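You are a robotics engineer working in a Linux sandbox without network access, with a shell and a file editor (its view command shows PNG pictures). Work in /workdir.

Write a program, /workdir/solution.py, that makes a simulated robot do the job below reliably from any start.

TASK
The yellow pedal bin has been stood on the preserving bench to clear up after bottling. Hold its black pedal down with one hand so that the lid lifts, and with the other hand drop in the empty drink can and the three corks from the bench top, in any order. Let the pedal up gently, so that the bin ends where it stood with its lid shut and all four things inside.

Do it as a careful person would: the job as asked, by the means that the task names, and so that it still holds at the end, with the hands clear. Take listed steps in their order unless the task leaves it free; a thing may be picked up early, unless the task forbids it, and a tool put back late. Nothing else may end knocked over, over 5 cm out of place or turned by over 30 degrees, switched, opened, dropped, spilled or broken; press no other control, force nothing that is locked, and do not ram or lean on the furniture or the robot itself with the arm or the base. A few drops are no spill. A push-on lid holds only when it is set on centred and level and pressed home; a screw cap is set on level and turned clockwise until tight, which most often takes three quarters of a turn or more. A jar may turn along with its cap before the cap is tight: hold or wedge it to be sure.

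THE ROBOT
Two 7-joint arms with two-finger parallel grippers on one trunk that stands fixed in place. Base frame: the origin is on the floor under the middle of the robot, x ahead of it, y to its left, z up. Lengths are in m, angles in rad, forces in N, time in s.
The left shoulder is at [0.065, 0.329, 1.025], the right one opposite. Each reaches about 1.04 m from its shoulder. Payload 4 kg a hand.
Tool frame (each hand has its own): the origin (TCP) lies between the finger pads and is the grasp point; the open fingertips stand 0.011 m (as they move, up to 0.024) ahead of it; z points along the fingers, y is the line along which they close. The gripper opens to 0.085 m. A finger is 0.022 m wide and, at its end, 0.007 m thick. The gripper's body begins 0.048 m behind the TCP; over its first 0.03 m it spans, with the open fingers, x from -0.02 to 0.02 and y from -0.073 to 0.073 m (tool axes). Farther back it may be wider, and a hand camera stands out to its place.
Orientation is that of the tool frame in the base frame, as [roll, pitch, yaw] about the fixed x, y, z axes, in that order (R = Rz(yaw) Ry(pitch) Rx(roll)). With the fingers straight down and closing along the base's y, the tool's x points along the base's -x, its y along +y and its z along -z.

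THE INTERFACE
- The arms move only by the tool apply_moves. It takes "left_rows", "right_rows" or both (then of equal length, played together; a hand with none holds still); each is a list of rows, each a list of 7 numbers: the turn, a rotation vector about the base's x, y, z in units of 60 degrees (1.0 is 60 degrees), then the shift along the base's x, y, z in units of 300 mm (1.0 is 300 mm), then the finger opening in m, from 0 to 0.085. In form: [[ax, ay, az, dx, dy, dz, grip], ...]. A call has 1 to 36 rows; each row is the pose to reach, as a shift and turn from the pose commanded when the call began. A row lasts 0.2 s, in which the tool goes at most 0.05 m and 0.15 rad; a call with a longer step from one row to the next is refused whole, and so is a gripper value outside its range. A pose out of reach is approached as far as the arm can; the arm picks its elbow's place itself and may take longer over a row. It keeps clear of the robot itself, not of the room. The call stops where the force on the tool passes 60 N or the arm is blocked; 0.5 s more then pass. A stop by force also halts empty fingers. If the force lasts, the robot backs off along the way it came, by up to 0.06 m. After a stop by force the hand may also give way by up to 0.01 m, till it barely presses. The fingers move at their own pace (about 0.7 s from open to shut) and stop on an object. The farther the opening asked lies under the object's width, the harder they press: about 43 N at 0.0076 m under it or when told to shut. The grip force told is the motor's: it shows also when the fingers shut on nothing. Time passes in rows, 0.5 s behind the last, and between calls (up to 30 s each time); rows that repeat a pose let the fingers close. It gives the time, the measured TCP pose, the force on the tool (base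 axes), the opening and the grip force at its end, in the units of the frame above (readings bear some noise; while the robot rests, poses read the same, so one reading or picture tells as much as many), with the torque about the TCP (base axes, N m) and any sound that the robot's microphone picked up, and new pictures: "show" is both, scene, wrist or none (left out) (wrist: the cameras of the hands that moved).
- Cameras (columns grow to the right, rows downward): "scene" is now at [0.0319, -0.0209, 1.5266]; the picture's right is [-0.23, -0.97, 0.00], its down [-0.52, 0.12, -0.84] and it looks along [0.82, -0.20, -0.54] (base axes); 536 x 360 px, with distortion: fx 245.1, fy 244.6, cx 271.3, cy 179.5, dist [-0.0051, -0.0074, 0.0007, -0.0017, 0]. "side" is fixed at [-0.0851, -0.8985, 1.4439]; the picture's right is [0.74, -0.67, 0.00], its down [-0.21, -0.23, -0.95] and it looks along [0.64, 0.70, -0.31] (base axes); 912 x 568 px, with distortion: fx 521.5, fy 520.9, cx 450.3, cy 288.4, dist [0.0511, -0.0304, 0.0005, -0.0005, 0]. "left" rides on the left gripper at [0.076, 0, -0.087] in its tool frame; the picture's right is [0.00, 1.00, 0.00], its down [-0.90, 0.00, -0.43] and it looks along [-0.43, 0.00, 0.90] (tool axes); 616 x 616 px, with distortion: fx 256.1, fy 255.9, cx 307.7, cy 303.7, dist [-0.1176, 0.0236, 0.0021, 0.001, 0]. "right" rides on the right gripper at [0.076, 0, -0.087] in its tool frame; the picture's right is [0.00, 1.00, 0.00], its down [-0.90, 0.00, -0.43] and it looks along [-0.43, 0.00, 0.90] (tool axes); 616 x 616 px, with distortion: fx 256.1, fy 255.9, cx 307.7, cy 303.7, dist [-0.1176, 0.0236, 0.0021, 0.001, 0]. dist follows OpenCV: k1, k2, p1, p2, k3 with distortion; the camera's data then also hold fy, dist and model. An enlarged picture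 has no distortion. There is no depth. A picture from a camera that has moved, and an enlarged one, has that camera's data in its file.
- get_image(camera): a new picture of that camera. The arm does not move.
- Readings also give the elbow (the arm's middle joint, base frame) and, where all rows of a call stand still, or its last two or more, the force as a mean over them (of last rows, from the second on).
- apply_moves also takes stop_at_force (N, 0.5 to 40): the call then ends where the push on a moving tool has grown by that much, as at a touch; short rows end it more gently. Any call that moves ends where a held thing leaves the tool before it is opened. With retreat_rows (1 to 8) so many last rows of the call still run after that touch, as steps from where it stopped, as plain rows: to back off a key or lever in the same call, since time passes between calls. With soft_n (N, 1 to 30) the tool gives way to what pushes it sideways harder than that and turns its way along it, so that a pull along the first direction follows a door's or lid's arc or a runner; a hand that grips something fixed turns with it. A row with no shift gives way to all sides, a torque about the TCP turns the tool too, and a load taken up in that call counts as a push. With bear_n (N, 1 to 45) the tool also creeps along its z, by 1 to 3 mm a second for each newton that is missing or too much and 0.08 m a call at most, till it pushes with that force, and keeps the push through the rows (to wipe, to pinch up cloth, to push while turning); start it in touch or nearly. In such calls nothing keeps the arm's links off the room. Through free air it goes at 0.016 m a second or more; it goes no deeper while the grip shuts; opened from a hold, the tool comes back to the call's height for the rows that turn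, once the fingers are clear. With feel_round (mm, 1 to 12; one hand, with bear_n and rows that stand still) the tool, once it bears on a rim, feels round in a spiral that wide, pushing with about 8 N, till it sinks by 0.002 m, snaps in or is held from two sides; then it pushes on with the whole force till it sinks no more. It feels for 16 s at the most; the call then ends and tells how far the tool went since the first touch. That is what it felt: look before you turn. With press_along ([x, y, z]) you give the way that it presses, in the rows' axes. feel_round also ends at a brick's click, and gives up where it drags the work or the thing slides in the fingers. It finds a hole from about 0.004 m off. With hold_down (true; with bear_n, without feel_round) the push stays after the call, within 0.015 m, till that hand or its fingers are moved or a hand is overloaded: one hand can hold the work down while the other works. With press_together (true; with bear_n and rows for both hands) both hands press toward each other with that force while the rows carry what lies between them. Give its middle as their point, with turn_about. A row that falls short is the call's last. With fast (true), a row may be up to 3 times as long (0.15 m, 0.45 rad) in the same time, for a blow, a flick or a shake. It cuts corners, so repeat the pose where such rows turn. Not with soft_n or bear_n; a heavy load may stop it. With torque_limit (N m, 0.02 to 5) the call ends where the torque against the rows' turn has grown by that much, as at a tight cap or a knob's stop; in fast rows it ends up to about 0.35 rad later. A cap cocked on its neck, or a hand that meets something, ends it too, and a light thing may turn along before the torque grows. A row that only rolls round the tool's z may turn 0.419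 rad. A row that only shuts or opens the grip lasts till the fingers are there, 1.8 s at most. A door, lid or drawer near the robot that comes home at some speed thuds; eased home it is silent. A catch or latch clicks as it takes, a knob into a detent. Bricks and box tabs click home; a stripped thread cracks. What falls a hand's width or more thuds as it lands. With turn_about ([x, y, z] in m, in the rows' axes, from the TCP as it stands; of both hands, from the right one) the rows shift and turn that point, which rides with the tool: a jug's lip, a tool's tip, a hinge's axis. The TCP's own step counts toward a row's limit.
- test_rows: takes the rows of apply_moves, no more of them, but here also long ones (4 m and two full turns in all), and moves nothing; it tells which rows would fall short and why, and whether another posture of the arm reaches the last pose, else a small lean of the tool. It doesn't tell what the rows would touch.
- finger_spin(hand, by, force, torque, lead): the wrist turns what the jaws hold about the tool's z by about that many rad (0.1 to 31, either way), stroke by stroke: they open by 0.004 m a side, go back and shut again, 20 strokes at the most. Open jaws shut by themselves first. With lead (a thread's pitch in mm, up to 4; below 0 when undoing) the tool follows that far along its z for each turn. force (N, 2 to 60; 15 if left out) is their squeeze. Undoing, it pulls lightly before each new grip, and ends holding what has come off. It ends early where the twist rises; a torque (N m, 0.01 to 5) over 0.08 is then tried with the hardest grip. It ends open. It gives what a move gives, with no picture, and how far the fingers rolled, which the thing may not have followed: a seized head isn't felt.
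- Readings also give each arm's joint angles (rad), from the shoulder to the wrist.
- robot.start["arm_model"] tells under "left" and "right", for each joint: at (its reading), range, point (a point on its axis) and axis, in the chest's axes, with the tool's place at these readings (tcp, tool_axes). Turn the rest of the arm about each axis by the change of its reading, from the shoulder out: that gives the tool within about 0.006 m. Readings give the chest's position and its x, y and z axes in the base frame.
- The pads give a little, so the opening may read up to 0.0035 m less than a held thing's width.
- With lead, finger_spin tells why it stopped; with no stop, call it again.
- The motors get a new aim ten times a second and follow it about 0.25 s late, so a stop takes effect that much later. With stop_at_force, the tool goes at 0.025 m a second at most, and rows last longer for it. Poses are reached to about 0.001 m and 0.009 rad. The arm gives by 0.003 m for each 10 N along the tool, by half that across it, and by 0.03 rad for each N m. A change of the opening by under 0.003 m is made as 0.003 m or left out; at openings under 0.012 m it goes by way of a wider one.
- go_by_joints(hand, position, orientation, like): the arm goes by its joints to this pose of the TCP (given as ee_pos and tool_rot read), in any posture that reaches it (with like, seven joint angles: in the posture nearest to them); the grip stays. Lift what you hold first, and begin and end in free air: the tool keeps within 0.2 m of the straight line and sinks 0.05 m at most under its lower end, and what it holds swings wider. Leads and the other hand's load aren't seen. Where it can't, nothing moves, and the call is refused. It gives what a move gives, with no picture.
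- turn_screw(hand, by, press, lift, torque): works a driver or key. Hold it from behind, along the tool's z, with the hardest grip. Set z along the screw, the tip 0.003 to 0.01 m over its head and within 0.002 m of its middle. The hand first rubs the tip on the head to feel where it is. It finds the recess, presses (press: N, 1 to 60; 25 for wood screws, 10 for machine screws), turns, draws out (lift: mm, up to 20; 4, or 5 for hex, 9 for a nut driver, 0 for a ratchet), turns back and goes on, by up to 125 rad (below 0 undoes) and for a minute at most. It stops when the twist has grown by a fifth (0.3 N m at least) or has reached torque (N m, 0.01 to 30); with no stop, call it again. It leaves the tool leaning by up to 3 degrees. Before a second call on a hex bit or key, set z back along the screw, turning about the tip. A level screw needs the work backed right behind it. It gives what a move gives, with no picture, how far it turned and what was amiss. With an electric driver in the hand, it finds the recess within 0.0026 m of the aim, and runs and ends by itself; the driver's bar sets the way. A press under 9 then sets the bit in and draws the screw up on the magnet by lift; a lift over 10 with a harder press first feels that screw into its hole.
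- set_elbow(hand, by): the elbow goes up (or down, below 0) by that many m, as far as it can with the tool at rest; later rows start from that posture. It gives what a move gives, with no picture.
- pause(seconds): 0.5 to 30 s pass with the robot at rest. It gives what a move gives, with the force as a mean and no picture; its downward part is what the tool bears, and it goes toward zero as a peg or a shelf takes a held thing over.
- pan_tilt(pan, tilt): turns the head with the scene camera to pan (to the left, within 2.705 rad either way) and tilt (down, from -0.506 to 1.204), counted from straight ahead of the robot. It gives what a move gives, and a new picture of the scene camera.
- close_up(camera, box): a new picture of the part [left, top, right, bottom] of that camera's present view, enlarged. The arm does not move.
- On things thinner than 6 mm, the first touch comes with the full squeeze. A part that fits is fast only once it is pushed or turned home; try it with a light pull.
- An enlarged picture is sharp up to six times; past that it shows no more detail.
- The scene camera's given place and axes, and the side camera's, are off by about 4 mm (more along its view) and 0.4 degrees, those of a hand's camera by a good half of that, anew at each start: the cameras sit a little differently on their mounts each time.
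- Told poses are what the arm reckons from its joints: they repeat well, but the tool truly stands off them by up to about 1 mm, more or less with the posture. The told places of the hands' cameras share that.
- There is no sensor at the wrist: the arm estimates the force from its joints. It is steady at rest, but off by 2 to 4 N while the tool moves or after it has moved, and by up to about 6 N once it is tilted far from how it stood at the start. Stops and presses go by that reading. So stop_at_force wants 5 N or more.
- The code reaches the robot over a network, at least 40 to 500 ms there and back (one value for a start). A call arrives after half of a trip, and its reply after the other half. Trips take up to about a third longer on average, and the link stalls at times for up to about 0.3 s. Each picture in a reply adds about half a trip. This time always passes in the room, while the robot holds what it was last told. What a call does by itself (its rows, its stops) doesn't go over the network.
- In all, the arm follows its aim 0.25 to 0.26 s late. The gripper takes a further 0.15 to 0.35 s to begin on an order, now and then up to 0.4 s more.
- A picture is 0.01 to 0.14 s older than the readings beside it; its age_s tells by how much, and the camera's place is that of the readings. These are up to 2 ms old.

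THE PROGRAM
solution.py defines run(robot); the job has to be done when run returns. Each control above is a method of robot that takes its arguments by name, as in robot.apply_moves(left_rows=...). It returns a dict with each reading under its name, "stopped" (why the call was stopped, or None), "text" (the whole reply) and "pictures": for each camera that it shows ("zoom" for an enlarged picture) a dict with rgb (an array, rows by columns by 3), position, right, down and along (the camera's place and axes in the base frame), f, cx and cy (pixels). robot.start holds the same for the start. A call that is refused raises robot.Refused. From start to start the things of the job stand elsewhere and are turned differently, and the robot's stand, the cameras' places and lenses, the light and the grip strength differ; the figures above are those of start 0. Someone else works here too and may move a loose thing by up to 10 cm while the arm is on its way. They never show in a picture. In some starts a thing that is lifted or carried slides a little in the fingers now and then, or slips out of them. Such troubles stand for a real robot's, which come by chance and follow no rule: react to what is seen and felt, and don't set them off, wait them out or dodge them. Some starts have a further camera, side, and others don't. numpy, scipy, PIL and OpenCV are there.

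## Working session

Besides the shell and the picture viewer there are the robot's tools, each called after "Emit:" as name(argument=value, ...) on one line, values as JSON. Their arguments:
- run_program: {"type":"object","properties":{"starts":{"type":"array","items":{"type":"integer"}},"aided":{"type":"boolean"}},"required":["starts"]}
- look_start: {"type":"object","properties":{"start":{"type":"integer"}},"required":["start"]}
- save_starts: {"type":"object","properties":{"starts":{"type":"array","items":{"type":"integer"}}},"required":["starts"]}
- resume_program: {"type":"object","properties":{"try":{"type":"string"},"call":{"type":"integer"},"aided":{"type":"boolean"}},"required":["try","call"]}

Start 0 reads:
time: 0.0
left_ee_pos: [0.3736, 0.3356, 1.1293]
left_tool_rot: [3.136, 0.0, -3.138]
left_wrist_force: [0.0, 0.0, 0.0]
left_moment: [0.0, 0.0, 0.0]
left_finger_gap: 0.0851
left_grip_force: 0.0
left_joint angles: [1.765, -0.415, 1.26, 1.621, 0.4, 1.649, 2.641]
left_elbow: [0.101, 0.489, 1.4121]
right_ee_pos: [0.2475, -0.6173, 1.13]
right_tool_rot: [-3.141, 0.0, -3.141]
right_wrist_force: [0.0, 0.0, 0.0]
right_moment: [0.0, 0.0, 0.0]
right_finger_gap: 0.0851
right_grip_force: 0.1
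right_joint angles: [-1.278, 0.08, -0.309, 1.511, 0.024, 1.553, -2.173]
right_elbow: [0.0641, -0.3619, 1.444]
chest position: [-0.0001, -0.0001, 1.0248]
chest axes: [[1.0, 0.0, 0.0], [0.0, 1.0, 0.0], [0.0, 0.0, 1.0]]
head pan, tilt: [-0.234, 0.569]
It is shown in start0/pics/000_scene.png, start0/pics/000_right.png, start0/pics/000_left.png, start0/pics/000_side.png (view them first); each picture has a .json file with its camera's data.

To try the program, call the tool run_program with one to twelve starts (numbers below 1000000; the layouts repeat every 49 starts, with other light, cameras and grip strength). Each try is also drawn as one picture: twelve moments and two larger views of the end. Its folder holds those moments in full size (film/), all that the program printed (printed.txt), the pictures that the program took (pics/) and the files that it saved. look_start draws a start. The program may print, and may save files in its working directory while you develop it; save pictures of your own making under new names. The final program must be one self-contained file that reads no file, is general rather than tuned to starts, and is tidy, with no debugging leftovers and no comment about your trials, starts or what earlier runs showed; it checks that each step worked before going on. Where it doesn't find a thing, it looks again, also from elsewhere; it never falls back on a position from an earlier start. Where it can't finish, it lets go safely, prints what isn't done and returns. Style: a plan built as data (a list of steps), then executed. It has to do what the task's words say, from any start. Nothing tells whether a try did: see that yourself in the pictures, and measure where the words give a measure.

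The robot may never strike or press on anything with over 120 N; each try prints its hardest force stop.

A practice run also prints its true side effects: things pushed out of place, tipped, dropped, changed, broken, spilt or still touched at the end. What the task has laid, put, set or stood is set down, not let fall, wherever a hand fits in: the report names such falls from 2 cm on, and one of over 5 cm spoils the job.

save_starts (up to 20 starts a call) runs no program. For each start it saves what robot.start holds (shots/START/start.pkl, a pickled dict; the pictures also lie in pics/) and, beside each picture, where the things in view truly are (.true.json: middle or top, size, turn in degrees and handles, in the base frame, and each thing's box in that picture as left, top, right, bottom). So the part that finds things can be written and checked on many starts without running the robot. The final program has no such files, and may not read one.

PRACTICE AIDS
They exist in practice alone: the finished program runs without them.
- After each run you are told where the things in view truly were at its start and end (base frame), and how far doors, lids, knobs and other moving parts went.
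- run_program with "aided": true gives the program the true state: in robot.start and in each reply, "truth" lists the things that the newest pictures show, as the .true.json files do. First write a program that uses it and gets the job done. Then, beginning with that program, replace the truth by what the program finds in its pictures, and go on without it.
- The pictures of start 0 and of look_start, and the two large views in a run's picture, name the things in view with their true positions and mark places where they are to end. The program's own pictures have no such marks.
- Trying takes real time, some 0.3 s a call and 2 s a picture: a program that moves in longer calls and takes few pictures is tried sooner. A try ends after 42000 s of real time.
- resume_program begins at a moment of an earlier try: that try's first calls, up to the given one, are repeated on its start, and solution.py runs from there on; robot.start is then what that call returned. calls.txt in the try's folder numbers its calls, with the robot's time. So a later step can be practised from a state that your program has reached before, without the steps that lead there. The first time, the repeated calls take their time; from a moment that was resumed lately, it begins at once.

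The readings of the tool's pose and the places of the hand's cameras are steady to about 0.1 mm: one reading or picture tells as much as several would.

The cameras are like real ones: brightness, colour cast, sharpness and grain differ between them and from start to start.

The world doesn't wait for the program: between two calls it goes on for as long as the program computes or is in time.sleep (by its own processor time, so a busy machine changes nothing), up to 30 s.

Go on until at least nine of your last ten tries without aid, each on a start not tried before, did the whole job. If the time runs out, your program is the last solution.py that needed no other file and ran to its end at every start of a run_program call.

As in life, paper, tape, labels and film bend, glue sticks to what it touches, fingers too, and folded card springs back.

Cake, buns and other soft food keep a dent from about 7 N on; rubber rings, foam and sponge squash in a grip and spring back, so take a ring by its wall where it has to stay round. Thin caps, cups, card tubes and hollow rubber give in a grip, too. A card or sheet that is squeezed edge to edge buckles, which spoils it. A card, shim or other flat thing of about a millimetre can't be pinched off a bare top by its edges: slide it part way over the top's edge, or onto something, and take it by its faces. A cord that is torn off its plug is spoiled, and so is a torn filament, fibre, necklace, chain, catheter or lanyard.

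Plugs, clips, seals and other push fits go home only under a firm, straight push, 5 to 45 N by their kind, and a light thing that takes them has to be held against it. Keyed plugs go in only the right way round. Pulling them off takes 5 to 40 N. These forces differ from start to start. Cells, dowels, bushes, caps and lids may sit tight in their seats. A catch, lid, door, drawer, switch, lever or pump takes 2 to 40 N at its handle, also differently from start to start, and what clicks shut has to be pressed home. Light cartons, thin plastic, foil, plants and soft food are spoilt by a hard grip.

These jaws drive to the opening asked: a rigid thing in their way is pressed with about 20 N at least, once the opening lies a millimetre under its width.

```bash
cd /workdir; ls -laR . | head -50; for f in start0/pics/*.json; do echo $f; cat $f; echo; done; nproc; python3 -c "import cv2, scipy, numpy; print(cv2.__version__, scipy.__version__, numpy.__version__)"
```

```text
.:
total 16
drwxr-xr-x  4 agent agent 4096 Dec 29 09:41 .
drwxr-xr-x 22 root  root  4096 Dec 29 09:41 ..
drwxr-xr-x  2 agent agent 4096 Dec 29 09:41 pics
drwxr-xr-x  3 agent agent 4096 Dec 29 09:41 start0

./pics:
total 8
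drwxr-xr-x 2 agent agent 4096 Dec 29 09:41 .
drwxr-xr-x 4 agent agent 4096 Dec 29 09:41 ..

./start0:
total 12
drwxr-xr-x 3 agent agent 4096 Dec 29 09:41 .
drwxr-xr-x 4 agent agent 4096 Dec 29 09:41 ..
drwxr-xr-x 2 agent agent 4096 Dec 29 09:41 pics

./start0/pics:
total 1916
drwxr-xr-x 2 agent agent   4096 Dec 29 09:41 .
drwxr-xr-x 3 agent agent   4096 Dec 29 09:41 ..
-rw-r--r-- 1 agent agent    272 Jan  1  1970 000_left.json
-rw-r--r-- 1 agent agent 487288 Jan  1  1970 000_left.png
-rw-r--r-- 1 agent agent    273 Jan  1  1970 000_right.json
-rw-r--r-- 1 agent agent 495639 Jan  1  1970 000_right.png
-rw-r--r-- 1 agent agent    278 Jan  1  1970 000_scene.json
-rw-r--r-- 1 agent agent 298727 Jan  1  1970 000_scene.png
-rw-r--r-- 1 agent agent    274 Jan  1  1970 000_side.json
-rw-r--r-- 1 agent agent 650410 Jan  1  1970 000_side.png
start0/pics/000_left.json
{"position": [0.2977, 0.3347, 1.2164], "right": [-0.0042, 1.0, 0.0041], "down": [0.9023, 0.0021, 0.4312], "along": [0.4312, 0.0055, -0.9023], "f": 256.1, "cx": 307.7, "cy": 303.7, "fy": 255.9, "dist": [-0.1176, 0.0236, 0.0021, 0.001, 0], "model": "radial", "age_s": 0.034}
start0/pics/000_right.json
{"position": [0.1725, -0.6173, 1.2171], "right": [-0.0007, 1.0, -0.0019], "down": [0.902, 0.0014, 0.4316], "along": [0.4316, -0.0015, -0.902], "f": 256.1, "cx": 307.7, "cy": 303.7, "fy": 255.9, "dist": [-0.1176, 0.0236, 0.0021, 0.001, 0], "model": "radial", "age_s": 0.033}
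start0/pics/000_scene.json
{"position": [0.0319, -0.0209, 1.5266], "right": [-0.2315, -0.9728, 0.0], "down": [-0.5248, 0.1249, -0.842], "along": [0.8192, -0.195, -0.5394], "f": 245.1, "cx": 271.3, "cy": 179.5, "fy": 244.6, "dist": [-0.0051, -0.0074, 0.0007, -0.0017, 0], "model": "radial", "age_s": 0.033}
start0/pics/000_side.json
{"position": [-0.0851, -0.8985, 1.4439], "right": [0.7424, -0.67, 0.0], "down": [-0.21, -0.2327, -0.9496], "along": [0.6362, 0.705, -0.3134], "f": 521.5, "cx": 450.3, "cy": 288.4, "fy": 520.9, "dist": [0.0511, -0.0304, 0.0005, -0.0005, 0], "model": "radial", "age_s": 0.025}
2
4.12.0 1.16.1 2.3.5
```

View /workdir/start0/pics/000_scene.png

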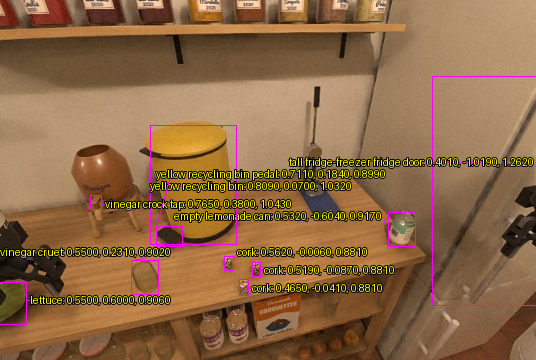

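View /workdir/start0/pics/000_side.png

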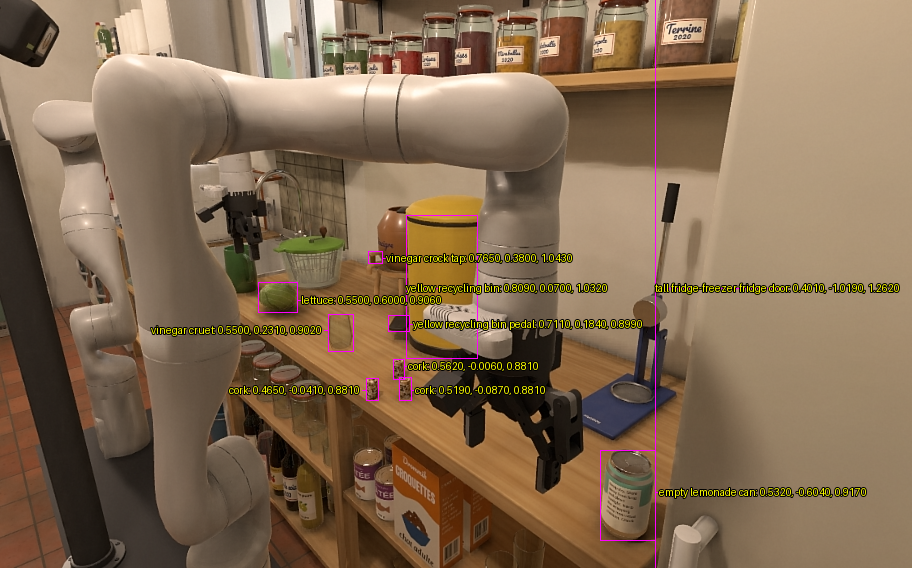

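View /workdir/start0/pics/000_left.png

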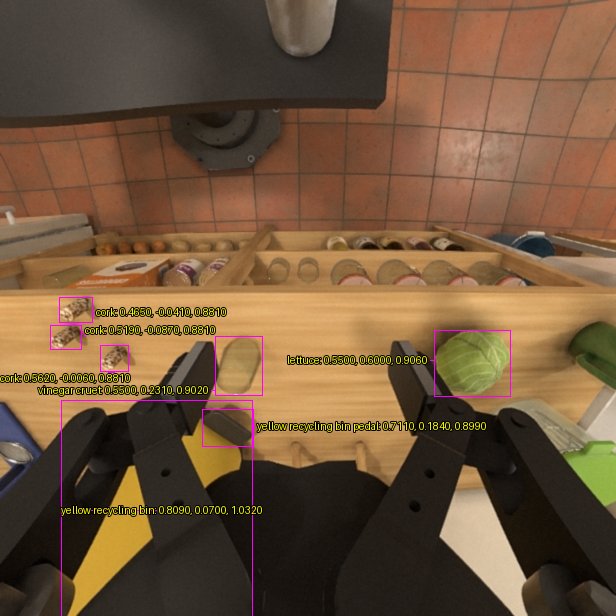

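View /workdir/start0/pics/000_right.png

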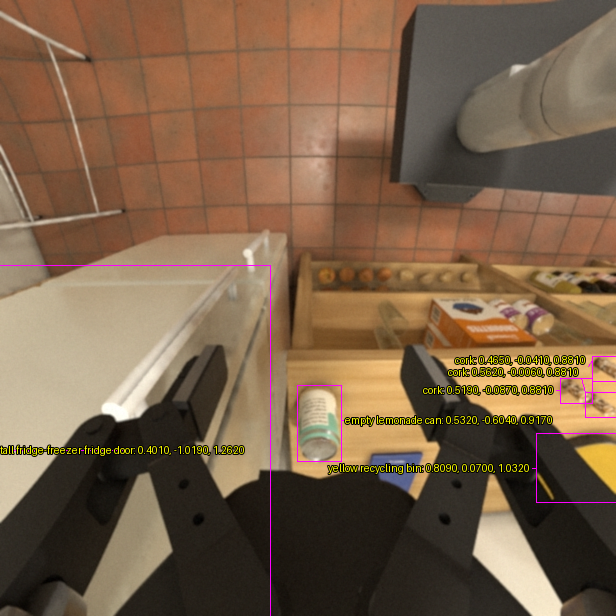

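Emit:
save_starts(starts=[0,1,2,3,4,5,6,7,8,9,10,11,12,13,14,15,16,17,18,19])

```text
shots/0: start.pkl, pics/000_scene.true.json, pics/000_right.true.json, pics/000_left.true.json, pics/000_side.true.json
shots/1: start.pkl, pics/000_scene.true.json, pics/000_right.true.json, pics/000_left.true.json, pics/000_side.true.json
shots/2: start.pkl, pics/000_scene.true.json, pics/000_right.true.json, pics/000_left.true.json, pics/000_side.true.json
shots/3: start.pkl, pics/000_scene.true.json, pics/000_right.true.json, pics/000_left.true.json, pics/000_side.true.json
shots/4: start.pkl, pics/000_scene.true.json, pics/000_right.true.json, pics/000_left.true.json, pics/000_side.true.json
shots/5: start.pkl, pics/000_scene.true.json, pics/000_right.true.json, pics/000_left.true.json, pics/000_side.true.json
shots/6: start.pkl, pics/000_scene.true.json, pics/000_right.true.json, pics/000_left.true.json, pics/000_side.true.json
shots/7: start.pkl, pics/000_scene.true.json, pics/000_right.true.json, pics/000_left.true.json, pics/000_side.true.json
shots/8: start.pkl, pics/000_scene.true.json, pics/000_right.true.json, pics/000_left.true.json, pics/000_side.true.json
shots/9: start.pkl, pics/000_scene.true.json, pics/000_right.true.json, pics/000_left.true.json, pics/000_side.true.json
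shots/10: start.pkl, pics/000_scene.true.json, pics/000_right.true.json, pics/000_left.true.json, pics/000_side.true.json
shots/11: start.pkl, pics/000_scene.true.json, pics/000_right.true.json, pics/000_left.true.json, pics/000_side.true.json
shots/12: start.pkl, pics/000_scene.true.json, pics/000_right.true.json, pics/000_left.true.json, pics/000_side.true.json
shots/13: start.pkl, pics/000_scene.true.json, pics/000_right.true.json, pics/000_left.true.json, pics/000_side.true.json
shots/14: start.pkl, pics/000_scene.true.json, pics/000_right.true.json, pics/000_left.true.json, pics/000_side.true.json
shots/15: start.pkl, pics/000_scene.true.json, pics/000_right.true.json, pics/000_left.true.json, pics/000_side.true.json
shots/16: start.pkl, pics/000_scene.true.json, pics/000_right.true.json, pics/000_left.true.json, pics/000_side.true.json
shots/17: start.pkl, pics/000_scene.true.json, pics/000_right.true.json, pics/000_left.true.json, pics/000_side.true.json
shots/18: start.pkl, pics/000_scene.true.json, pics/000_right.true.json, pics/000_left.true.json, pics/000_side.true.json
shots/19: start.pkl, pics/000_scene.true.json, pics/000_right.true.json, pics/000_left.true.json, pics/000_side.true.json
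```

```bash
cd /workdir; ls -R shots/0; cat shots/0/pics/000_scene.true.json; echo; python3 -c "
import pickle
d=pickle.load(open('shots/0/start.pkl','rb'))
for k,v in d.items():
    if k=='pictures':
        for c,p in v.items(): print(c,{a:(b if a!='rgb' else b.shape) for a,b in p.items()})
    else: print(k,':',v)
"
```

```text
shots/0:
pics
start.pkl

shots/0/pics:
000_left.json
000_left.png
000_left.true.json
000_right.json
000_right.png
000_right.true.json
000_scene.json
000_scene.png
000_scene.true.json
000_side.json
000_side.png
000_side.true.json
{"time_s": 0.0, "things": [{"name": "empty lemonade can", "centre": [0.532, -0.604, 0.917], "size": [0.066, 0.066, 0.115], "yaw": 58.0, "tilt": 0, "foot_top_z": [0.86, 0.975], "box": [388, 212, 415, 246]}, {"name": "yellow recycling bin", "centre": [0.809, 0.07, 1.032], "size": [0.25, 0.25, 0.345], "yaw": -139.0, "tilt": 0, "foot_top_z": [0.86, 1.205], "box": [150, 125, 236, 244]}, {"name": "cork", "centre": [0.562, -0.006, 0.881], "size": [0.024, 0.024, 0.042], "yaw": -25.0, "tilt": 0, "foot_top_z": [0.86, 0.902], "box": [224, 256, 233, 270]}, {"name": "cork", "centre": [0.519, -0.087, 0.881], "size": [0.024, 0.024, 0.042], "yaw": -26.0, "tilt": 0, "foot_top_z": [0.86, 0.902], "box": [252, 262, 260, 276]}, {"name": "cork", "centre": [0.465, -0.041, 0.881], "size": [0.024, 0.024, 0.042], "yaw": 157.0, "tilt": 0, "foot_top_z": [0.86, 0.902], "box": [239, 279, 248, 295]}, {"name": "vinegar cruet", "centre": [0.55, 0.231, 0.902], "size": [0.064, 0.061, 0.085], "yaw": -90.0, "tilt": 0, "foot_top_z": [0.86, 0.945], "box": [131, 260, 158, 294]}, {"name": "lettuce", "centre": [0.55, 0.6, 0.906], "size": [0.114, 0.113, 0.092], "yaw": -90.0, "tilt": 0, "foot_top_z": [0.86, 0.952], "box": [-8, 282, 26, 324]}, {"name": "vinegar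 crock tap", "centre": [0.765, 0.38, 1.043], "handles": [[0.778, 0.38, 1.049]], "moves": "turns", "axis": [0.0, 0.0, -1.0], "pivot": [0.76, 0.38, 1.023], "now": 0.0, "shut_open": [0.0, 90.0], "box": [90, 195, 101, 209]}, {"name": "yellow recycling bin pedal", "centre": [0.711, 0.184, 0.899], "handles": [[0.709, 0.186, 0.904]], "moves": "turns", "axis": [-0.76, -0.65, 0.0], "pivot": [0.871, -0.002, 0.896], "now": -0.0, "shut_open": [0.0, 6.0], "box": [156, 226, 182, 246]}, {"name": "tall fridge-freezer fridge door", "centre": [0.401, -1.019, 1.262], "handles": [[0.32, -0.765, 0.924]], "moves": "turns", "axis": [0.0, 0.0, 1.0], "pivot": [0.39, -1.308, 1.265], "now": 0.0, "shut_open": [0.0, 112.0], "box": [432, 76, 547, 305]}]}
stopped : None
text : time: 0.0
left_ee_pos: [0.3736, 0.3356, 1.1293]
left_tool_rot: [3.136, 0.0, -3.138]
left_wrist_force: [0.0, 0.0, 0.0]
left_moment: [0.0, 0.0, 0.0]
left_finger_gap: 0.0851
left_grip_force: 0.0
left_joint angles: [1.765, -0.415, 1.26, 1.621, 0.4, 1.649, 2.641]
left_elbow: [0.101, 0.489, 1.4121]
right_ee_pos: [0.2475, -0.6173, 1.13]
right_tool_rot: [-3.141, 0.0, -3.141]
right_wrist_force: [0.0, 0.0, 0.0]
right_moment: [0.0, 0.0, 0.0]
right_finger_gap: 0.0851
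right_grip_force: 0.1
right_joint angles: [-1.278, 0.08, -0.309, 1.511, 0.024, 1.553, -2.173]
right_elbow: [0.0641, -0.3619, 1.444]
chest position: [-0.0001, -0.0001, 1.0248]
chest axes: [[1.0, 0.0, 0.0], [0.0, 1.0, 0.0], [0.0, 0.0, 1.0]]
head pan, tilt: [-0.234, 0.569]
time : 0.0
left_ee_pos : [0.3736, 0.3356, 1.1293]
left_tool_rot : [3.136, 0.0, -3.138]
left_wrist_force : [0.0, 0.0, 0.0]
left_moment : [0.0, 0.0, 0.0]
left_finger_gap : 0.0851
left_grip_force : 0.0
left_joint angles : [1.765, -0.415, 1.26, 1.621, 0.4, 1.649, 2.641]
left_elbow : [0.101, 0.489, 1.4121]
right_ee_pos : [0.2475, -0.6173, 1.13]
right_tool_rot : [-3.141, 0.0, -3.141]
right_wrist_force : [0.0, 0.0, 0.0]
right_moment : [0.0, 0.0, 0.0]
right_finger_gap : 0.0851
right_grip_force : 0.1
right_joint angles : [-1.278, 0.08, -0.309, 1.511, 0.024, 1.553, -2.173]
right_elbow : [0.0641, -0.3619, 1.444]
chest position : [-0.0001, -0.0001, 1.0248]
chest axes : [[1.0, 0.0, 0.0], [0.0, 1.0, 0.0], [0.0, 0.0, 1.0]]
head pan, tilt : [-0.234, 0.569]
scene {'position': array([ 0.0319, -0.0209,  1.5266]), 'right': array([-0.2315, -0.9728,  0.    ]), 'down': array([-0.5248,  0.1249, -0.842 ]), 'along': array([ 0.8192, -0.195 , -0.5394]), 'f': 245.1, 'cx': 271.3, 'cy': 179.5, 'fy': 244.6, 'dist': array([-0.0051, -0.0074,  0.0007, -0.0017,  0.    ]), 'model': 'radial', 'age_s': 0.033, 'rgb': (360, 536, 3)}
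right {'position': array([ 0.1725, -0.6173,  1.2171]), 'right': array([-7.0e-04,  1.0e+00, -1.9e-03]), 'down': array([0.902 , 0.0014, 0.4316]), 'along': array([ 0.4316, -0.0015, -0.902 ]), 'f': 256.1, 'cx': 307.7, 'cy': 303.7, 'fy': 255.9, 'dist': array([-0.1176,  0.0236,  0.0021,  0.001 ,  0.    ]), 'model': 'radial', 'age_s': 0.033, 'rgb': (616, 616, 3)}
left {'position': array([0.2977, 0.3347, 1.2164]), 'right': array([-0.0042,  1.    ,  0.0041]), 'down': array([0.9023, 0.0021, 0.4312]), 'along': array([ 0.4312,  0.0055, -0.9023]), 'f': 256.1, 'cx': 307.7, 'cy': 303.7, 'fy': 255.9, 'dist': array([-0.1176,  0.0236,  0.0021,  0.001 ,  0.    ]), 'model': 'radial', 'age_s': 0.034, 'rgb': (616, 616, 3)}
side {'position': array([-0.0851, -0.8985,  1.4439]), 'right': array([ 0.7424, -0.67  ,  0.    ]), 'down': array([-0.21  , -0.2327, -0.9496]), 'along': array([ 0.6362,  0.705 , -0.3134]), 'f': 521.5, 'cx': 450.3, 'cy': 288.4, 'fy': 520.9, 'dist': array([ 0.0511, -0.0304,  0.0005, -0.0005,  0.    ]), 'model': 'radial', 'age_s': 0.025, 'rgb': (568, 912, 3)}
arm_model : {'left': {'at': [1.764, -0.41486, 1.26048, 1.62141, 0.4002, 1.64951, 2.64033], 'range': [[-3.05433, 3.05433], [-2.19911, 2.19911], [-3.05433, 3.05433], [0.03491, 2.53073], [-3.05433, 3.05433], [-2.04204, 2.04204], [-3.05433, 3.05433]], 'point': [[0.06, 0.33, -0.1284], [0.0653, 0.329, 0.0], [0.0878, 0.411, 0.1925], [0.1011, 0.4891, 0.3875], [0.2807, 0.3847, 0.4059], [0.3734, 0.3341, 0.414], [0.3734, 0.3348, 0.2466]], 'axis': [[0.0, 0.0, -1.0], [0.9814, -0.192, 0.0], [0.0774, 0.3956, 0.9152], [0.467, 0.7966, -0.3838], [0.8758, -0.4765, 0.0766], [0.4776, 0.8786, 0.0051], [0.0006, 0.0054, -1.0]], 'slides': [False, False, False, False, False, False, False], 'tcp': [0.3735, 0.3356, 0.1045], 'tool_axes': [[-1.0, -0.0033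, -0.0006], [-0.0033, 1.0, 0.0054], [0.0006, 0.0054, -1.0]]}, 'right': {'at': [-1.27741, 0.07994, -0.30962, 1.51076, 0.02391, 1.55387, -2.17346], 'range': [[-3.05433, 3.05433], [-2.19911, 2.19911], [-3.05433, 3.05433], [0.03491, 2.53073], [-3.05433, 3.05433], [-2.04204, 2.04204], [-3.05433, 3.05433]], 'point': [[0.06, -0.33, -0.1284], [0.0549, -0.3316, 0.0], [0.0536, -0.3495, 0.2097], [0.0637, -0.3619, 0.4196], [0.187, -0.53, 0.4164], [0.2472, -0.6172, 0.4147], [0.2475, -0.6172, 0.2473]], 'axis': [[0.0, 0.0, 1.0], [0.9573, 0.2892, 0.0], [-0.0231, 0.0764, -0.9968], [0.824, 0.5661, 0.0243], [-0.5665, 0.8239, 0.016], [0.824, 0.5666, 0.0004], [-0.0008, 0.0006, 1.0]], 'slides': [False, False, False, False, False, False, False], 'tcp': [0.2476, -0.6173, 0.1052], 'tool_axes': [[-1.0, 0.0003, -0.0008], [0.0003, 1.0, -0.0006], [0.0008, -0.0006, -1.0]]}}
```

Emit:
save_starts(starts=[20,21,22,23,24,25,26,27,28,29,30,31,32,33,34,35,36,37,38,39])

```text
shots/20: start.pkl, pics/000_scene.true.json, pics/000_right.true.json, pics/000_left.true.json, pics/000_side.true.json
shots/21: start.pkl, pics/000_scene.true.json, pics/000_right.true.json, pics/000_left.true.json, pics/000_side.true.json
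shots/22: start.pkl, pics/000_scene.true.json, pics/000_right.true.json, pics/000_left.true.json, pics/000_side.true.json
shots/23: start.pkl, pics/000_scene.true.json, pics/000_right.true.json, pics/000_left.true.json, pics/000_side.true.json
shots/24: start.pkl, pics/000_scene.true.json, pics/000_right.true.json, pics/000_left.true.json, pics/000_side.true.json
shots/25: start.pkl, pics/000_scene.true.json, pics/000_right.true.json, pics/000_left.true.json, pics/000_side.true.json
shots/26: start.pkl, pics/000_scene.true.json, pics/000_right.true.json, pics/000_left.true.json, pics/000_side.true.json
shots/27: start.pkl, pics/000_scene.true.json, pics/000_right.true.json, pics/000_left.true.json, pics/000_side.true.json
shots/28: start.pkl, pics/000_scene.true.json, pics/000_right.true.json, pics/000_left.true.json, pics/000_side.true.json
shots/29: start.pkl, pics/000_scene.true.json, pics/000_right.true.json, pics/000_left.true.json, pics/000_side.true.json
shots/30: start.pkl, pics/000_scene.true.json, pics/000_right.true.json, pics/000_left.true.json, pics/000_side.true.json
shots/31: start.pkl, pics/000_scene.true.json, pics/000_right.true.json, pics/000_left.true.json, pics/000_side.true.json
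shots/32: start.pkl, pics/000_scene.true.json, pics/000_right.true.json, pics/000_left.true.json, pics/000_side.true.json
shots/33: start.pkl, pics/000_scene.true.json, pics/000_right.true.json, pics/000_left.true.json, pics/000_side.true.json
shots/34: start.pkl, pics/000_scene.true.json, pics/000_right.true.json, pics/000_left.true.json, pics/000_side.true.json
shots/35: start.pkl, pics/000_scene.true.json, pics/000_right.true.json, pics/000_left.true.json, pics/000_side.true.json
shots/36: start.pkl, pics/000_scene.true.json, pics/000_right.true.json, pics/000_left.true.json, pics/000_side.true.json
shots/37: start.pkl, pics/000_scene.true.json, pics/000_right.true.json, pics/000_left.true.json, pics/000_side.true.json
shots/38: start.pkl, pics/000_scene.true.json, pics/000_right.true.json, pics/000_left.true.json, pics/000_side.true.json
shots/39: start.pkl, pics/000_scene.true.json, pics/000_right.true.json, pics/000_left.true.json, pics/000_side.true.json
```

Emit:
save_starts(starts=[40,41,42,43,44,45,46,47,48,49,50,51])

```text
shots/40: start.pkl, pics/000_scene.true.json, pics/000_right.true.json, pics/000_left.true.json, pics/000_side.true.json
shots/41: start.pkl, pics/000_scene.true.json, pics/000_right.true.json, pics/000_left.true.json, pics/000_side.true.json
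shots/42: start.pkl, pics/000_scene.true.json, pics/000_right.true.json, pics/000_left.true.json, pics/000_side.true.json
shots/43: start.pkl, pics/000_scene.true.json, pics/000_right.true.json, pics/000_left.true.json, pics/000_side.true.json
shots/44: start.pkl, pics/000_scene.true.json, pics/000_right.true.json, pics/000_left.true.json, pics/000_side.true.json
shots/45: start.pkl, pics/000_scene.true.json, pics/000_right.true.json, pics/000_left.true.json, pics/000_side.true.json
shots/46: start.pkl, pics/000_scene.true.json, pics/000_right.true.json, pics/000_left.true.json, pics/000_side.true.json
shots/47: start.pkl, pics/000_scene.true.json, pics/000_right.true.json, pics/000_left.true.json, pics/000_side.true.json
shots/48: start.pkl, pics/000_scene.true.json, pics/000_right.true.json, pics/000_left.true.json, pics/000_side.true.json
shots/49: start.pkl, pics/000_scene.true.json, pics/000_right.true.json, pics/000_left.true.json, pics/000_side.true.json
shots/50: start.pkl, pics/000_scene.true.json, pics/000_right.true.json, pics/000_left.true.json, pics/000_side.true.json
shots/51: start.pkl, pics/000_scene.true.json, pics/000_right.true.json, pics/000_left.true.json, pics/000_side.true.json
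```

```bash
cd /workdir; cat > dev_common.py <<'E'
import pickle, json, glob, numpy as np
def load(s):
    return pickle.load(open(f'/workdir/shots/{s}/start.pkl','rb'))
def truth(s):
    out=[];seen=set()
    for f in sorted(glob.glob(f'/workdir/shots/{s}/pics/*.true.json')):
        for t in json.load(open(f))['things']:
            k=(t['name'],tuple(t['centre']))
            if k in seen: continue
            seen.add(k); out.append(t)
    return out
E
python3 -c "
from dev_common import *
for s in range(52):
    T=truth(s); d=load(s)
    print('==',s, list(d['pictures']), 'L',d['left_ee_pos'],'R',d['right_ee_pos'],'head',d['head pan, tilt'], d['chest position'])
    for t in T:
        if 'bin' in t['name'] or 'can' in t['name'] or 'cork' in t['name']:
            print('   ',t['name'],t['centre'],t.get('size',''),t.get('yaw',''),t.get('tilt',''),t.get('foot_top_z',''),t.get('handles',''),t.get('pivot',''),t.get('shut_open',''))
" > starts.txt; head -130 starts.txt
```

```text
== 0 ['scene', 'right', 'left', 'side'] L [0.3736, 0.3356, 1.1293] R [0.2475, -0.6173, 1.13] head [-0.234, 0.569] [-0.0001, -0.0001, 1.0248]
    empty lemonade can [0.532, -0.604, 0.917] [0.066, 0.066, 0.115] 58.0 0 [0.86, 0.975]   
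    yellow recycling bin [0.809, 0.07, 1.032] [0.25, 0.25, 0.345] -139.0 0 [0.86, 1.205]   
    cork [0.562, -0.006, 0.881] [0.024, 0.024, 0.042] -25.0 0 [0.86, 0.902]   
    cork [0.519, -0.087, 0.881] [0.024, 0.024, 0.042] -26.0 0 [0.86, 0.902]   
    cork [0.465, -0.041, 0.881] [0.024, 0.024, 0.042] 157.0 0 [0.86, 0.902]   
    yellow recycling bin pedal [0.711, 0.184, 0.899]     [[0.709, 0.186, 0.904]] [0.871, -0.002, 0.896] [0.0, 6.0]
== 1 ['scene', 'right', 'left', 'side'] L [0.3637, 0.2569, 1.1295] R [0.3734, -0.3351, 1.1293] head [0.689, 0.716] [0.0001, 0.0, 1.0247]
    empty lemonade can [0.573, 0.117, 0.917] [0.066, 0.066, 0.115] 63.0 0 [0.86, 0.975]   
    yellow recycling bin [0.536, 0.41, 1.032] [0.25, 0.25, 0.345] 151.0 0 [0.86, 1.205]   
    cork [0.252, 0.437, 0.881] [0.024, 0.024, 0.042] 78.0 0 [0.86, 0.902]   
    cork [0.187, 0.464, 0.881] [0.024, 0.024, 0.042] -49.0 0 [0.86, 0.902]   
    cork [0.524, 0.674, 0.881] [0.024, 0.024, 0.042] -138.0 0 [0.86, 0.902]   
    yellow recycling bin lid [0.536, 0.411, 1.223]     [[0.602, 0.53, 1.211]] [0.476, 0.3, 1.209] [0.0, 94.0]
    yellow recycling bin pedal [0.608, 0.542, 0.899]     [[0.609, 0.544, 0.904]] [0.49, 0.327, 0.896] [0.0, 6.0]
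== 2 ['scene', 'right', 'left', 'side'] L [0.3736, 0.3354, 1.1294] R [0.3739, -0.3353, 1.1296] head [-0.161, 0.672] [0.0, -0.0002, 1.0251]
    empty lemonade can [0.5, -0.306, 0.917] [0.066, 0.066, 0.115] -94.0 0 [0.86, 0.975]   
    yellow recycling bin [0.818, -0.108, 1.032] [0.25, 0.25, 0.345] -75.0 0 [0.86, 1.205]   
    cork [0.49, 0.251, 0.881] [0.024, 0.024, 0.042] -58.0 0 [0.86, 0.902]   
    cork [0.535, 0.206, 0.881] [0.024, 0.024, 0.042] -99.0 0 [0.86, 0.902]   
    cork [0.815, 0.182, 0.881] [0.024, 0.024, 0.042] 36.0 0 [0.86, 0.902]   
    yellow recycling bin pedal [0.673, -0.146, 0.899]     [[0.67, -0.147, 0.904]] [0.91, -0.084, 0.896] [0.0, 6.0]
== 3 ['scene', 'right', 'left', 'side'] L [0.3738, 0.3351, 1.1297] R [0.3738, -0.3353, 1.1296] head [0.009, 0.574] [0.0, 0.0, 1.0249]
    empty lemonade can [0.587, -0.322, 0.917] [0.066, 0.066, 0.115] -163.0 0 [0.86, 0.975]   
    yellow recycling bin [0.867, 0.107, 1.032] [0.25, 0.25, 0.345] 152.0 0 [0.86, 1.205]   
    cork [0.486, 0.196, 0.881] [0.024, 0.024, 0.042] -34.0 0 [0.86, 0.902]   
    cork [0.586, 0.301, 0.881] [0.024, 0.024, 0.042] -24.0 0 [0.86, 0.902]   
    cork [0.641, 0.139, 0.881] [0.024, 0.024, 0.042] -173.0 0 [0.86, 0.902]   
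== 4 ['scene', 'right', 'left', 'side'] L [0.3737, 0.3354, 1.1296] R [0.3736, -0.3359, 1.1296] head [0.307, 0.651] [0.0, 0.0001, 1.0248]
    empty lemonade can [0.551, -0.09, 0.917] [0.066, 0.066, 0.115] 137.0 0 [0.86, 0.975]   
    yellow recycling bin [0.86, 0.155, 1.032] [0.25, 0.25, 0.345] 80.0 0 [0.86, 1.205]   
    cork [0.614, 0.35, 0.881] [0.024, 0.024, 0.042] -9.0 0 [0.86, 0.902]   
    cork [0.589, 0.507, 0.881] [0.024, 0.024, 0.042] 153.0 0 [0.86, 0.902]   
    cork [0.528, 0.008, 0.881] [0.024, 0.024, 0.042] -66.0 0 [0.86, 0.902]   
== 5 ['scene', 'right', 'left', 'side'] L [0.3735, 0.3355, 1.1295] R [0.3736, -0.3355, 1.1292] head [-0.419, 0.714] [-0.0002, 0.0, 1.0249]
    empty lemonade can [0.528, -0.328, 0.917] [0.066, 0.066, 0.115] 41.0 0 [0.86, 0.975]   
    yellow recycling bin [0.81, -0.15, 1.032] [0.25, 0.25, 0.345] -11.0 0 [0.86, 1.205]   
    cork [0.501, -0.122, 0.881] [0.024, 0.024, 0.042] 100.0 0 [0.86, 0.902]   
    cork [0.599, -0.064, 0.881] [0.024, 0.024, 0.042] -71.0 0 [0.86, 0.902]   
    cork [0.478, 0.083, 0.881] [0.024, 0.024, 0.042] 174.0 0 [0.86, 0.902]   
== 6 ['scene', 'right', 'left', 'side'] L [0.374, 0.3361, 1.1293] R [0.374, -0.3356, 1.1293] head [0.279, 0.592] [-0.0, -0.0, 1.025]
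    empty lemonade can [0.609, -0.204, 0.917] [0.066, 0.066, 0.115] -145.0 0 [0.86, 0.975]   
    yellow recycling bin [0.728, 0.175, 1.032] [0.25, 0.25, 0.345] 86.0 0 [0.86, 1.205]   
    cork [0.563, 0.329, 0.881] [0.024, 0.024, 0.042] 180.0 0 [0.86, 0.902]   
    cork [0.541, 0.532, 0.881] [0.024, 0.024, 0.042] -134.0 0 [0.86, 0.902]   
    cork [0.554, 0.212, 0.881] [0.024, 0.024, 0.042] 141.0 0 [0.86, 0.902]   
    yellow recycling bin lid [0.729, 0.175, 1.223]     [[0.865, 0.165, 1.211]] [0.603, 0.184, 1.209] [0.0, 94.0]
== 7 ['scene', 'right', 'left', 'side'] L [0.3733, 0.3352, 1.1291] R [0.2753, -0.5935, 1.1295] head [-0.199, 0.574] [0.0001, 0.0, 1.0248]
    empty lemonade can [0.546, -0.564, 0.917] [0.066, 0.066, 0.115] -69.0 0 [0.86, 0.975]   
    yellow recycling bin [0.895, 0.048, 1.032] [0.25, 0.25, 0.345] 20.0 0 [0.86, 1.205]   
    cork [0.515, -0.179, 0.881] [0.024, 0.024, 0.042] 50.0 0 [0.86, 0.902]   
    cork [0.49, 0.155, 0.881] [0.024, 0.024, 0.042] 63.0 0 [0.86, 0.902]   
    cork [0.678, 0.141, 0.881] [0.024, 0.024, 0.042] 66.0 0 [0.86, 0.902]   
== 8 ['scene', 'right', 'left', 'side'] L [0.374, 0.3355, 1.1297] R [0.2982, -0.5847, 1.1295] head [-0.178, 0.541] [0.0001, 0.0, 1.0249]
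    empty lemonade can [0.538, -0.583, 0.917] [0.066, 0.066, 0.115] -144.0 0 [0.86, 0.975]   
    yellow recycling bin [0.894, 0.005, 1.032] [0.25, 0.25, 0.345] -155.0 0 [0.86, 1.205]   
    cork [0.512, -0.024, 0.881] [0.024, 0.024, 0.042] -31.0 0 [0.86, 0.902]   
    cork [0.523, 0.286, 0.881] [0.024, 0.024, 0.042] 6.0 0 [0.86, 0.902]   
    cork [0.598, 0.076, 0.881] [0.024, 0.024, 0.042] -20.0 0 [0.86, 0.902]   
== 9 ['scene', 'right', 'left', 'side'] L [0.3737, 0.3356, 1.1294] R [0.3109, -0.5589, 1.1294] head [-0.038, 0.654] [0.0001, 0.0001, 1.0249]
    empty lemonade can [0.563, -0.535, 0.917] [0.066, 0.066, 0.115] -113.0 0 [0.86, 0.975]   
    yellow recycling bin [0.859, 0.041, 1.032] [0.25, 0.25, 0.345] 115.0 0 [0.86, 1.205]   
    cork [0.615, 0.201, 0.881] [0.024, 0.024, 0.042] 31.0 0 [0.86, 0.902]   
    cork [0.597, 0.4, 0.881] [0.024, 0.024, 0.042] -61.0 0 [0.86, 0.902]   
    cork [0.606, -0.053, 0.881] [0.024, 0.024, 0.042] 58.0 0 [0.86, 0.902]   
== 10 ['scene', 'right', 'left', 'side'] L [0.3733, 0.3361, 1.1292] R [0.3735, -0.3358, 1.1292] head [0.072, 0.59] [0.0, -0.0, 1.0246]
    empty lemonade can [0.65, -0.322, 0.917] [0.066, 0.066, 0.115] -131.0 0 [0.86, 0.975]   
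    yellow recycling bin [0.817, -0.094, 1.032] [0.25, 0.25, 0.345] -68.0 0 [0.86, 1.205]   
    cork [0.576, -0.137, 0.881] [0.024, 0.024, 0.042] 146.0 0 [0.86, 0.902]   
    cork [0.611, 0.307, 0.881] [0.024, 0.024, 0.042] -180.0 0 [0.86, 0.902]   
    cork [0.524, 0.204, 0.881] [0.024, 0.024, 0.042] 148.0 0 [0.86, 0.902]   
    yellow recycling bin pedal [0.678, -0.149, 0.899]     [[0.675, -0.15, 0.904]] [0.905, -0.059, 0.896] [0.0, 6.0]
== 11 ['scene', 'right', 'left', 'side'] L [0.3736, 0.3356, 1.1293] R [0.3742, -0.3354, 1.1297] head [-0.035, 0.552] [0.0, 0.0001, 1.0247]
    empty lemonade can [0.589, -0.231, 0.917] [0.066, 0.066, 0.115] -139.0 0 [0.86, 0.975]   
    yellow recycling bin [0.912, 0.075, 1.032] [0.25, 0.25, 0.345] -49.0 0 [0.86, 1.205]   
    cork [0.596, 0.242, 0.881] [0.024, 0.024, 0.042] 86.0 0 [0.86, 0.902]   
    cork [0.468, 0.19, 0.881] [0.024, 0.024, 0.042] 59.0 0 [0.86, 0.902]   
    cork [0.635, 0.015, 0.881] [0.024, 0.024, 0.042] -111.0 0 [0.86, 0.902]   
== 12 ['scene', 'right', 'left', 'side'] L [0.3738, 0.3353, 1.1295] R [0.3738, -0.3357, 1.1296] head [0.047, 0.524] [-0.0002, 0.0, 1.0247]
    empty lemonade can [0.558, -0.065, 0.917] [0.066, 0.066, 0.115] -98.0 0 [0.86, 0.975]   
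    yellow recycling bin [0.827, 0.08, 1.032] [0.25, 0.25, 0.345] -76.0 0 [0.86, 1.205]   
    cork [0.563, 0.229, 0.881] [0.024, 0.024, 0.042] -61.0 0 [0.86, 0.902]   
    cork [0.501, 0.216, 0.881] [0.024, 0.024, 0.042] 87.0 0 [0.86, 0.902]   
    cork [0.523, 0.352, 0.881] [0.024, 0.024, 0.042] 116.0 0 [0.86, 0.902]   
== 13 ['scene', 'right', 'left', 'side'] L [0.3733, 0.3357, 1.1293] R [0.3736, -0.3346, 1.1298] head [-0.319, 0.62] [0.0001, 0.0, 1.0248]
    empty lemonade can [0.594, -0.427, 0.917] [0.066, 0.066, 0.115] 168.0 0 [0.86, 0.975]   
    yellow recycling bin [0.848, -0.131, 1.032] [0.25, 0.25, 0.345] 6.0 0 [0.86, 1.205]   
    cork [0.569, -0.11, 0.881] [0.024, 0.024, 0.042] -119.0 0 [0.86, 0.902]   
    cork [0.616, 0.133, 0.881] [0.024, 0.024, 0.042] -74.0 0 [0.86, 0.902]   
    cork [0.638, 0.0, 0.881] [0.024, 0.024, 0.042] -2.0 0 [0.86, 0.902]   
== 14 ['scene', 'right', 'left', 'side'] L [0.3738, 0.3355, 1.1298] R [0.3739, -0.3358, 1.1296] head [0.143, 0.656] [0.0, -0.0001, 1.0247]
    empty lemonade can [0.5, -0.203, 0.917] [0.066, 0.066, 0.115] 86.0 0 [0.86, 0.975]   
    yellow recycling bin [0.875, 0.047, 1.032] [0.25, 0.25, 0.345] 26.0 0 [0.86, 1.205]   
    cork [0.59, 0.311, 0.881] [0.024, 0.024, 0.042] -103.0 0 [0.86, 0.902]   
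    cork [0.501, 0.443, 0.881] [0.024, 0.024, 0.042] -173.0 0 [0.86, 0.902]   
    cork [0.587, 0.168, 0.881] [0.024, 0.024, 0.042] -141.0 0 [0.86, 0.902]   
== 15 ['scene', 'right', 'left', 'side'] L [0.3739, 0.3349, 1.1296] R [0.3734, -0.3349, 1.1292] head [0.003, 0.606] [0.0001, -0.0002, 1.0247]
    empty lemonade can [0.53, -0.23, 0.917] [0.066, 0.066, 0.115] 177.0 0 [0.86, 0.975]   
    yellow recycling bin [0.687, 0.078, 1.032] [0.25, 0.25, 0.345] -110.0 0 [0.86, 1.205]   
    cork [0.483, 0.054, 0.881] [0.024, 0.024, 0.042] 69.0 0 [0.86, 0.902]   
    cork [0.551, 0.327, 0.881] [0.024, 0.024, 0.042] 151.0 0 [0.86, 0.902]   
    cork [0.631, 0.33, 0.881] [0.024, 0.024, 0.042] -123.0 0 [0.86, 0.902]   
    yellow recycling bin pedal [0.546, 0.13, 0.899]     [[0.543, 0.131, 0.904]] [0.776, 0.045, 0.896] [0.0, 6.0]
    yellow recycling bin lid [0.686, 0.078, 1.223]     [[0.558, 0.125, 1.211]] [0.804, 0.035, 1.209] [0.0, 94.0]
== 16 ['scene', 'right', 'left', 'side'] L [0.3737, 0.3358, 1.1296] R [0.2817, -0.5879, 1.1297] head [-0.33, 0.674] [0.0, 0.0001, 1.025]
    empty lemonade can [0.544, -0.502, 0.917] [0.066, 0.066, 0.115] -122.0 0 [0.86, 0.975]   
    yellow recycling bin [0.908, -0.107, 1.032] [0.25, 0.25, 0.345] -176.0 0 [0.86, 1.205]   
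    cork [0.596, -0.09, 0.881] [0.024, 0.024, 0.042] 113.0 0 [0.86, 0.902]   
    cork [0.479, 0.154, 0.881] [0.024, 0.024, 0.042] 179.0 0 [0.86, 0.902]   
    cork [0.746, 0.21, 0.881] [0.024, 0.024, 0.042] -145.0 0 [0.86, 0.902]   
== 17 ['scene', 'right', 'left', 'side'] L [0.3737, 0.335, 1.1294] R [0.3745, -0.335, 1.1289] head [-0.098, 0.621] [-0.0001, 0.0, 1.0248]
    empty lemonade can [0.535, -0.476, 0.917] [0.066, 0.066, 0.115] -50.0 0 [0.86, 0.975]   
    yellow recycling bin [0.696, -0.093, 1.032] [0.25, 0.25, 0.345] 167.0 0 [0.86, 1.205]   
    cork [0.554, 0.228, 0.881] [0.024, 0.024, 0.042] 117.0 0 [0.86, 0.902]   
    cork [0.483, 0.152, 0.881] [0.024, 0.024, 0.042] -111.0 0 [0.86, 0.902]   
    cork [0.739, 0.248, 0.881] [0.024, 0.024, 0.042] 37.0 0 [0.86, 0.902]   
    yellow recycling bin lid [0.696, -0.092, 1.223]     [[0.728, 0.04, 1.211]] [0.667, -0.215, 1.209] [0.0, 94.0]
== 18 ['scene', 'right', 'left', 'side'] L [0.3732, 0.3349, 1.1291] R [0.374, -0.3355, 1.1292] head [-0.066, 0.681] [0.0001, -0.0001, 1.0249]
    empty lemonade can [0.501, -0.303, 0.917] [0.066, 0.066, 0.115] -174.0 0 [0.86, 0.975]   
    yellow recycling bin [0.818, -0.006, 1.032] [0.25, 0.25, 0.345] 156.0 0 [0.86, 1.205]   
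    cork [0.597, -0.087, 0.881] [0.024, 0.024, 0.042] -21.0 0 [0.86, 0.902]   
    cork [0.474, 0.104, 0.881] [0.024, 0.024, 0.042] 76.0 0 [0.86, 0.902]   
    cork [0.652, 0.346, 0.881] [0.024, 0.024, 0.042] 123.0 0 [0.86, 0.902]   
== 19 ['scene', 'right', 'left', 'side'] L [0.3741, 0.3353, 1.1296] R [0.3737, -0.3353, 1.1293] head [-0.028, 0.565] [-0.0, -0.0, 1.0248]
    empty lemonade can [0.555, -0.235, 0.917] [0.066, 0.066, 0.115] 51.0 0 [0.86, 0.975]   
    yellow recycling bin [0.705, -0.013, 1.032] [0.25, 0.25, 0.345] 2.0 0 [0.86, 1.205]   
    cork [0.603, 0.299, 0.881] [0.024, 0.024, 0.042] 124.0 0 [0.86, 0.902]   
    cork [0.602, 0.156, 0.881] [0.024, 0.024, 0.042] -74.0 0 [0.86, 0.902]   
    cork [0.853, 0.265, 0.881] [0.024, 0.024, 0.042] -9.0 0 [0.86, 0.902]   
    yellow recycling bin pedal [0.709, -0.163, 0.899]     [[0.709, -0.166, 0.904]] [0.702, 0.082, 0.896] [0.0, 6.0]
```

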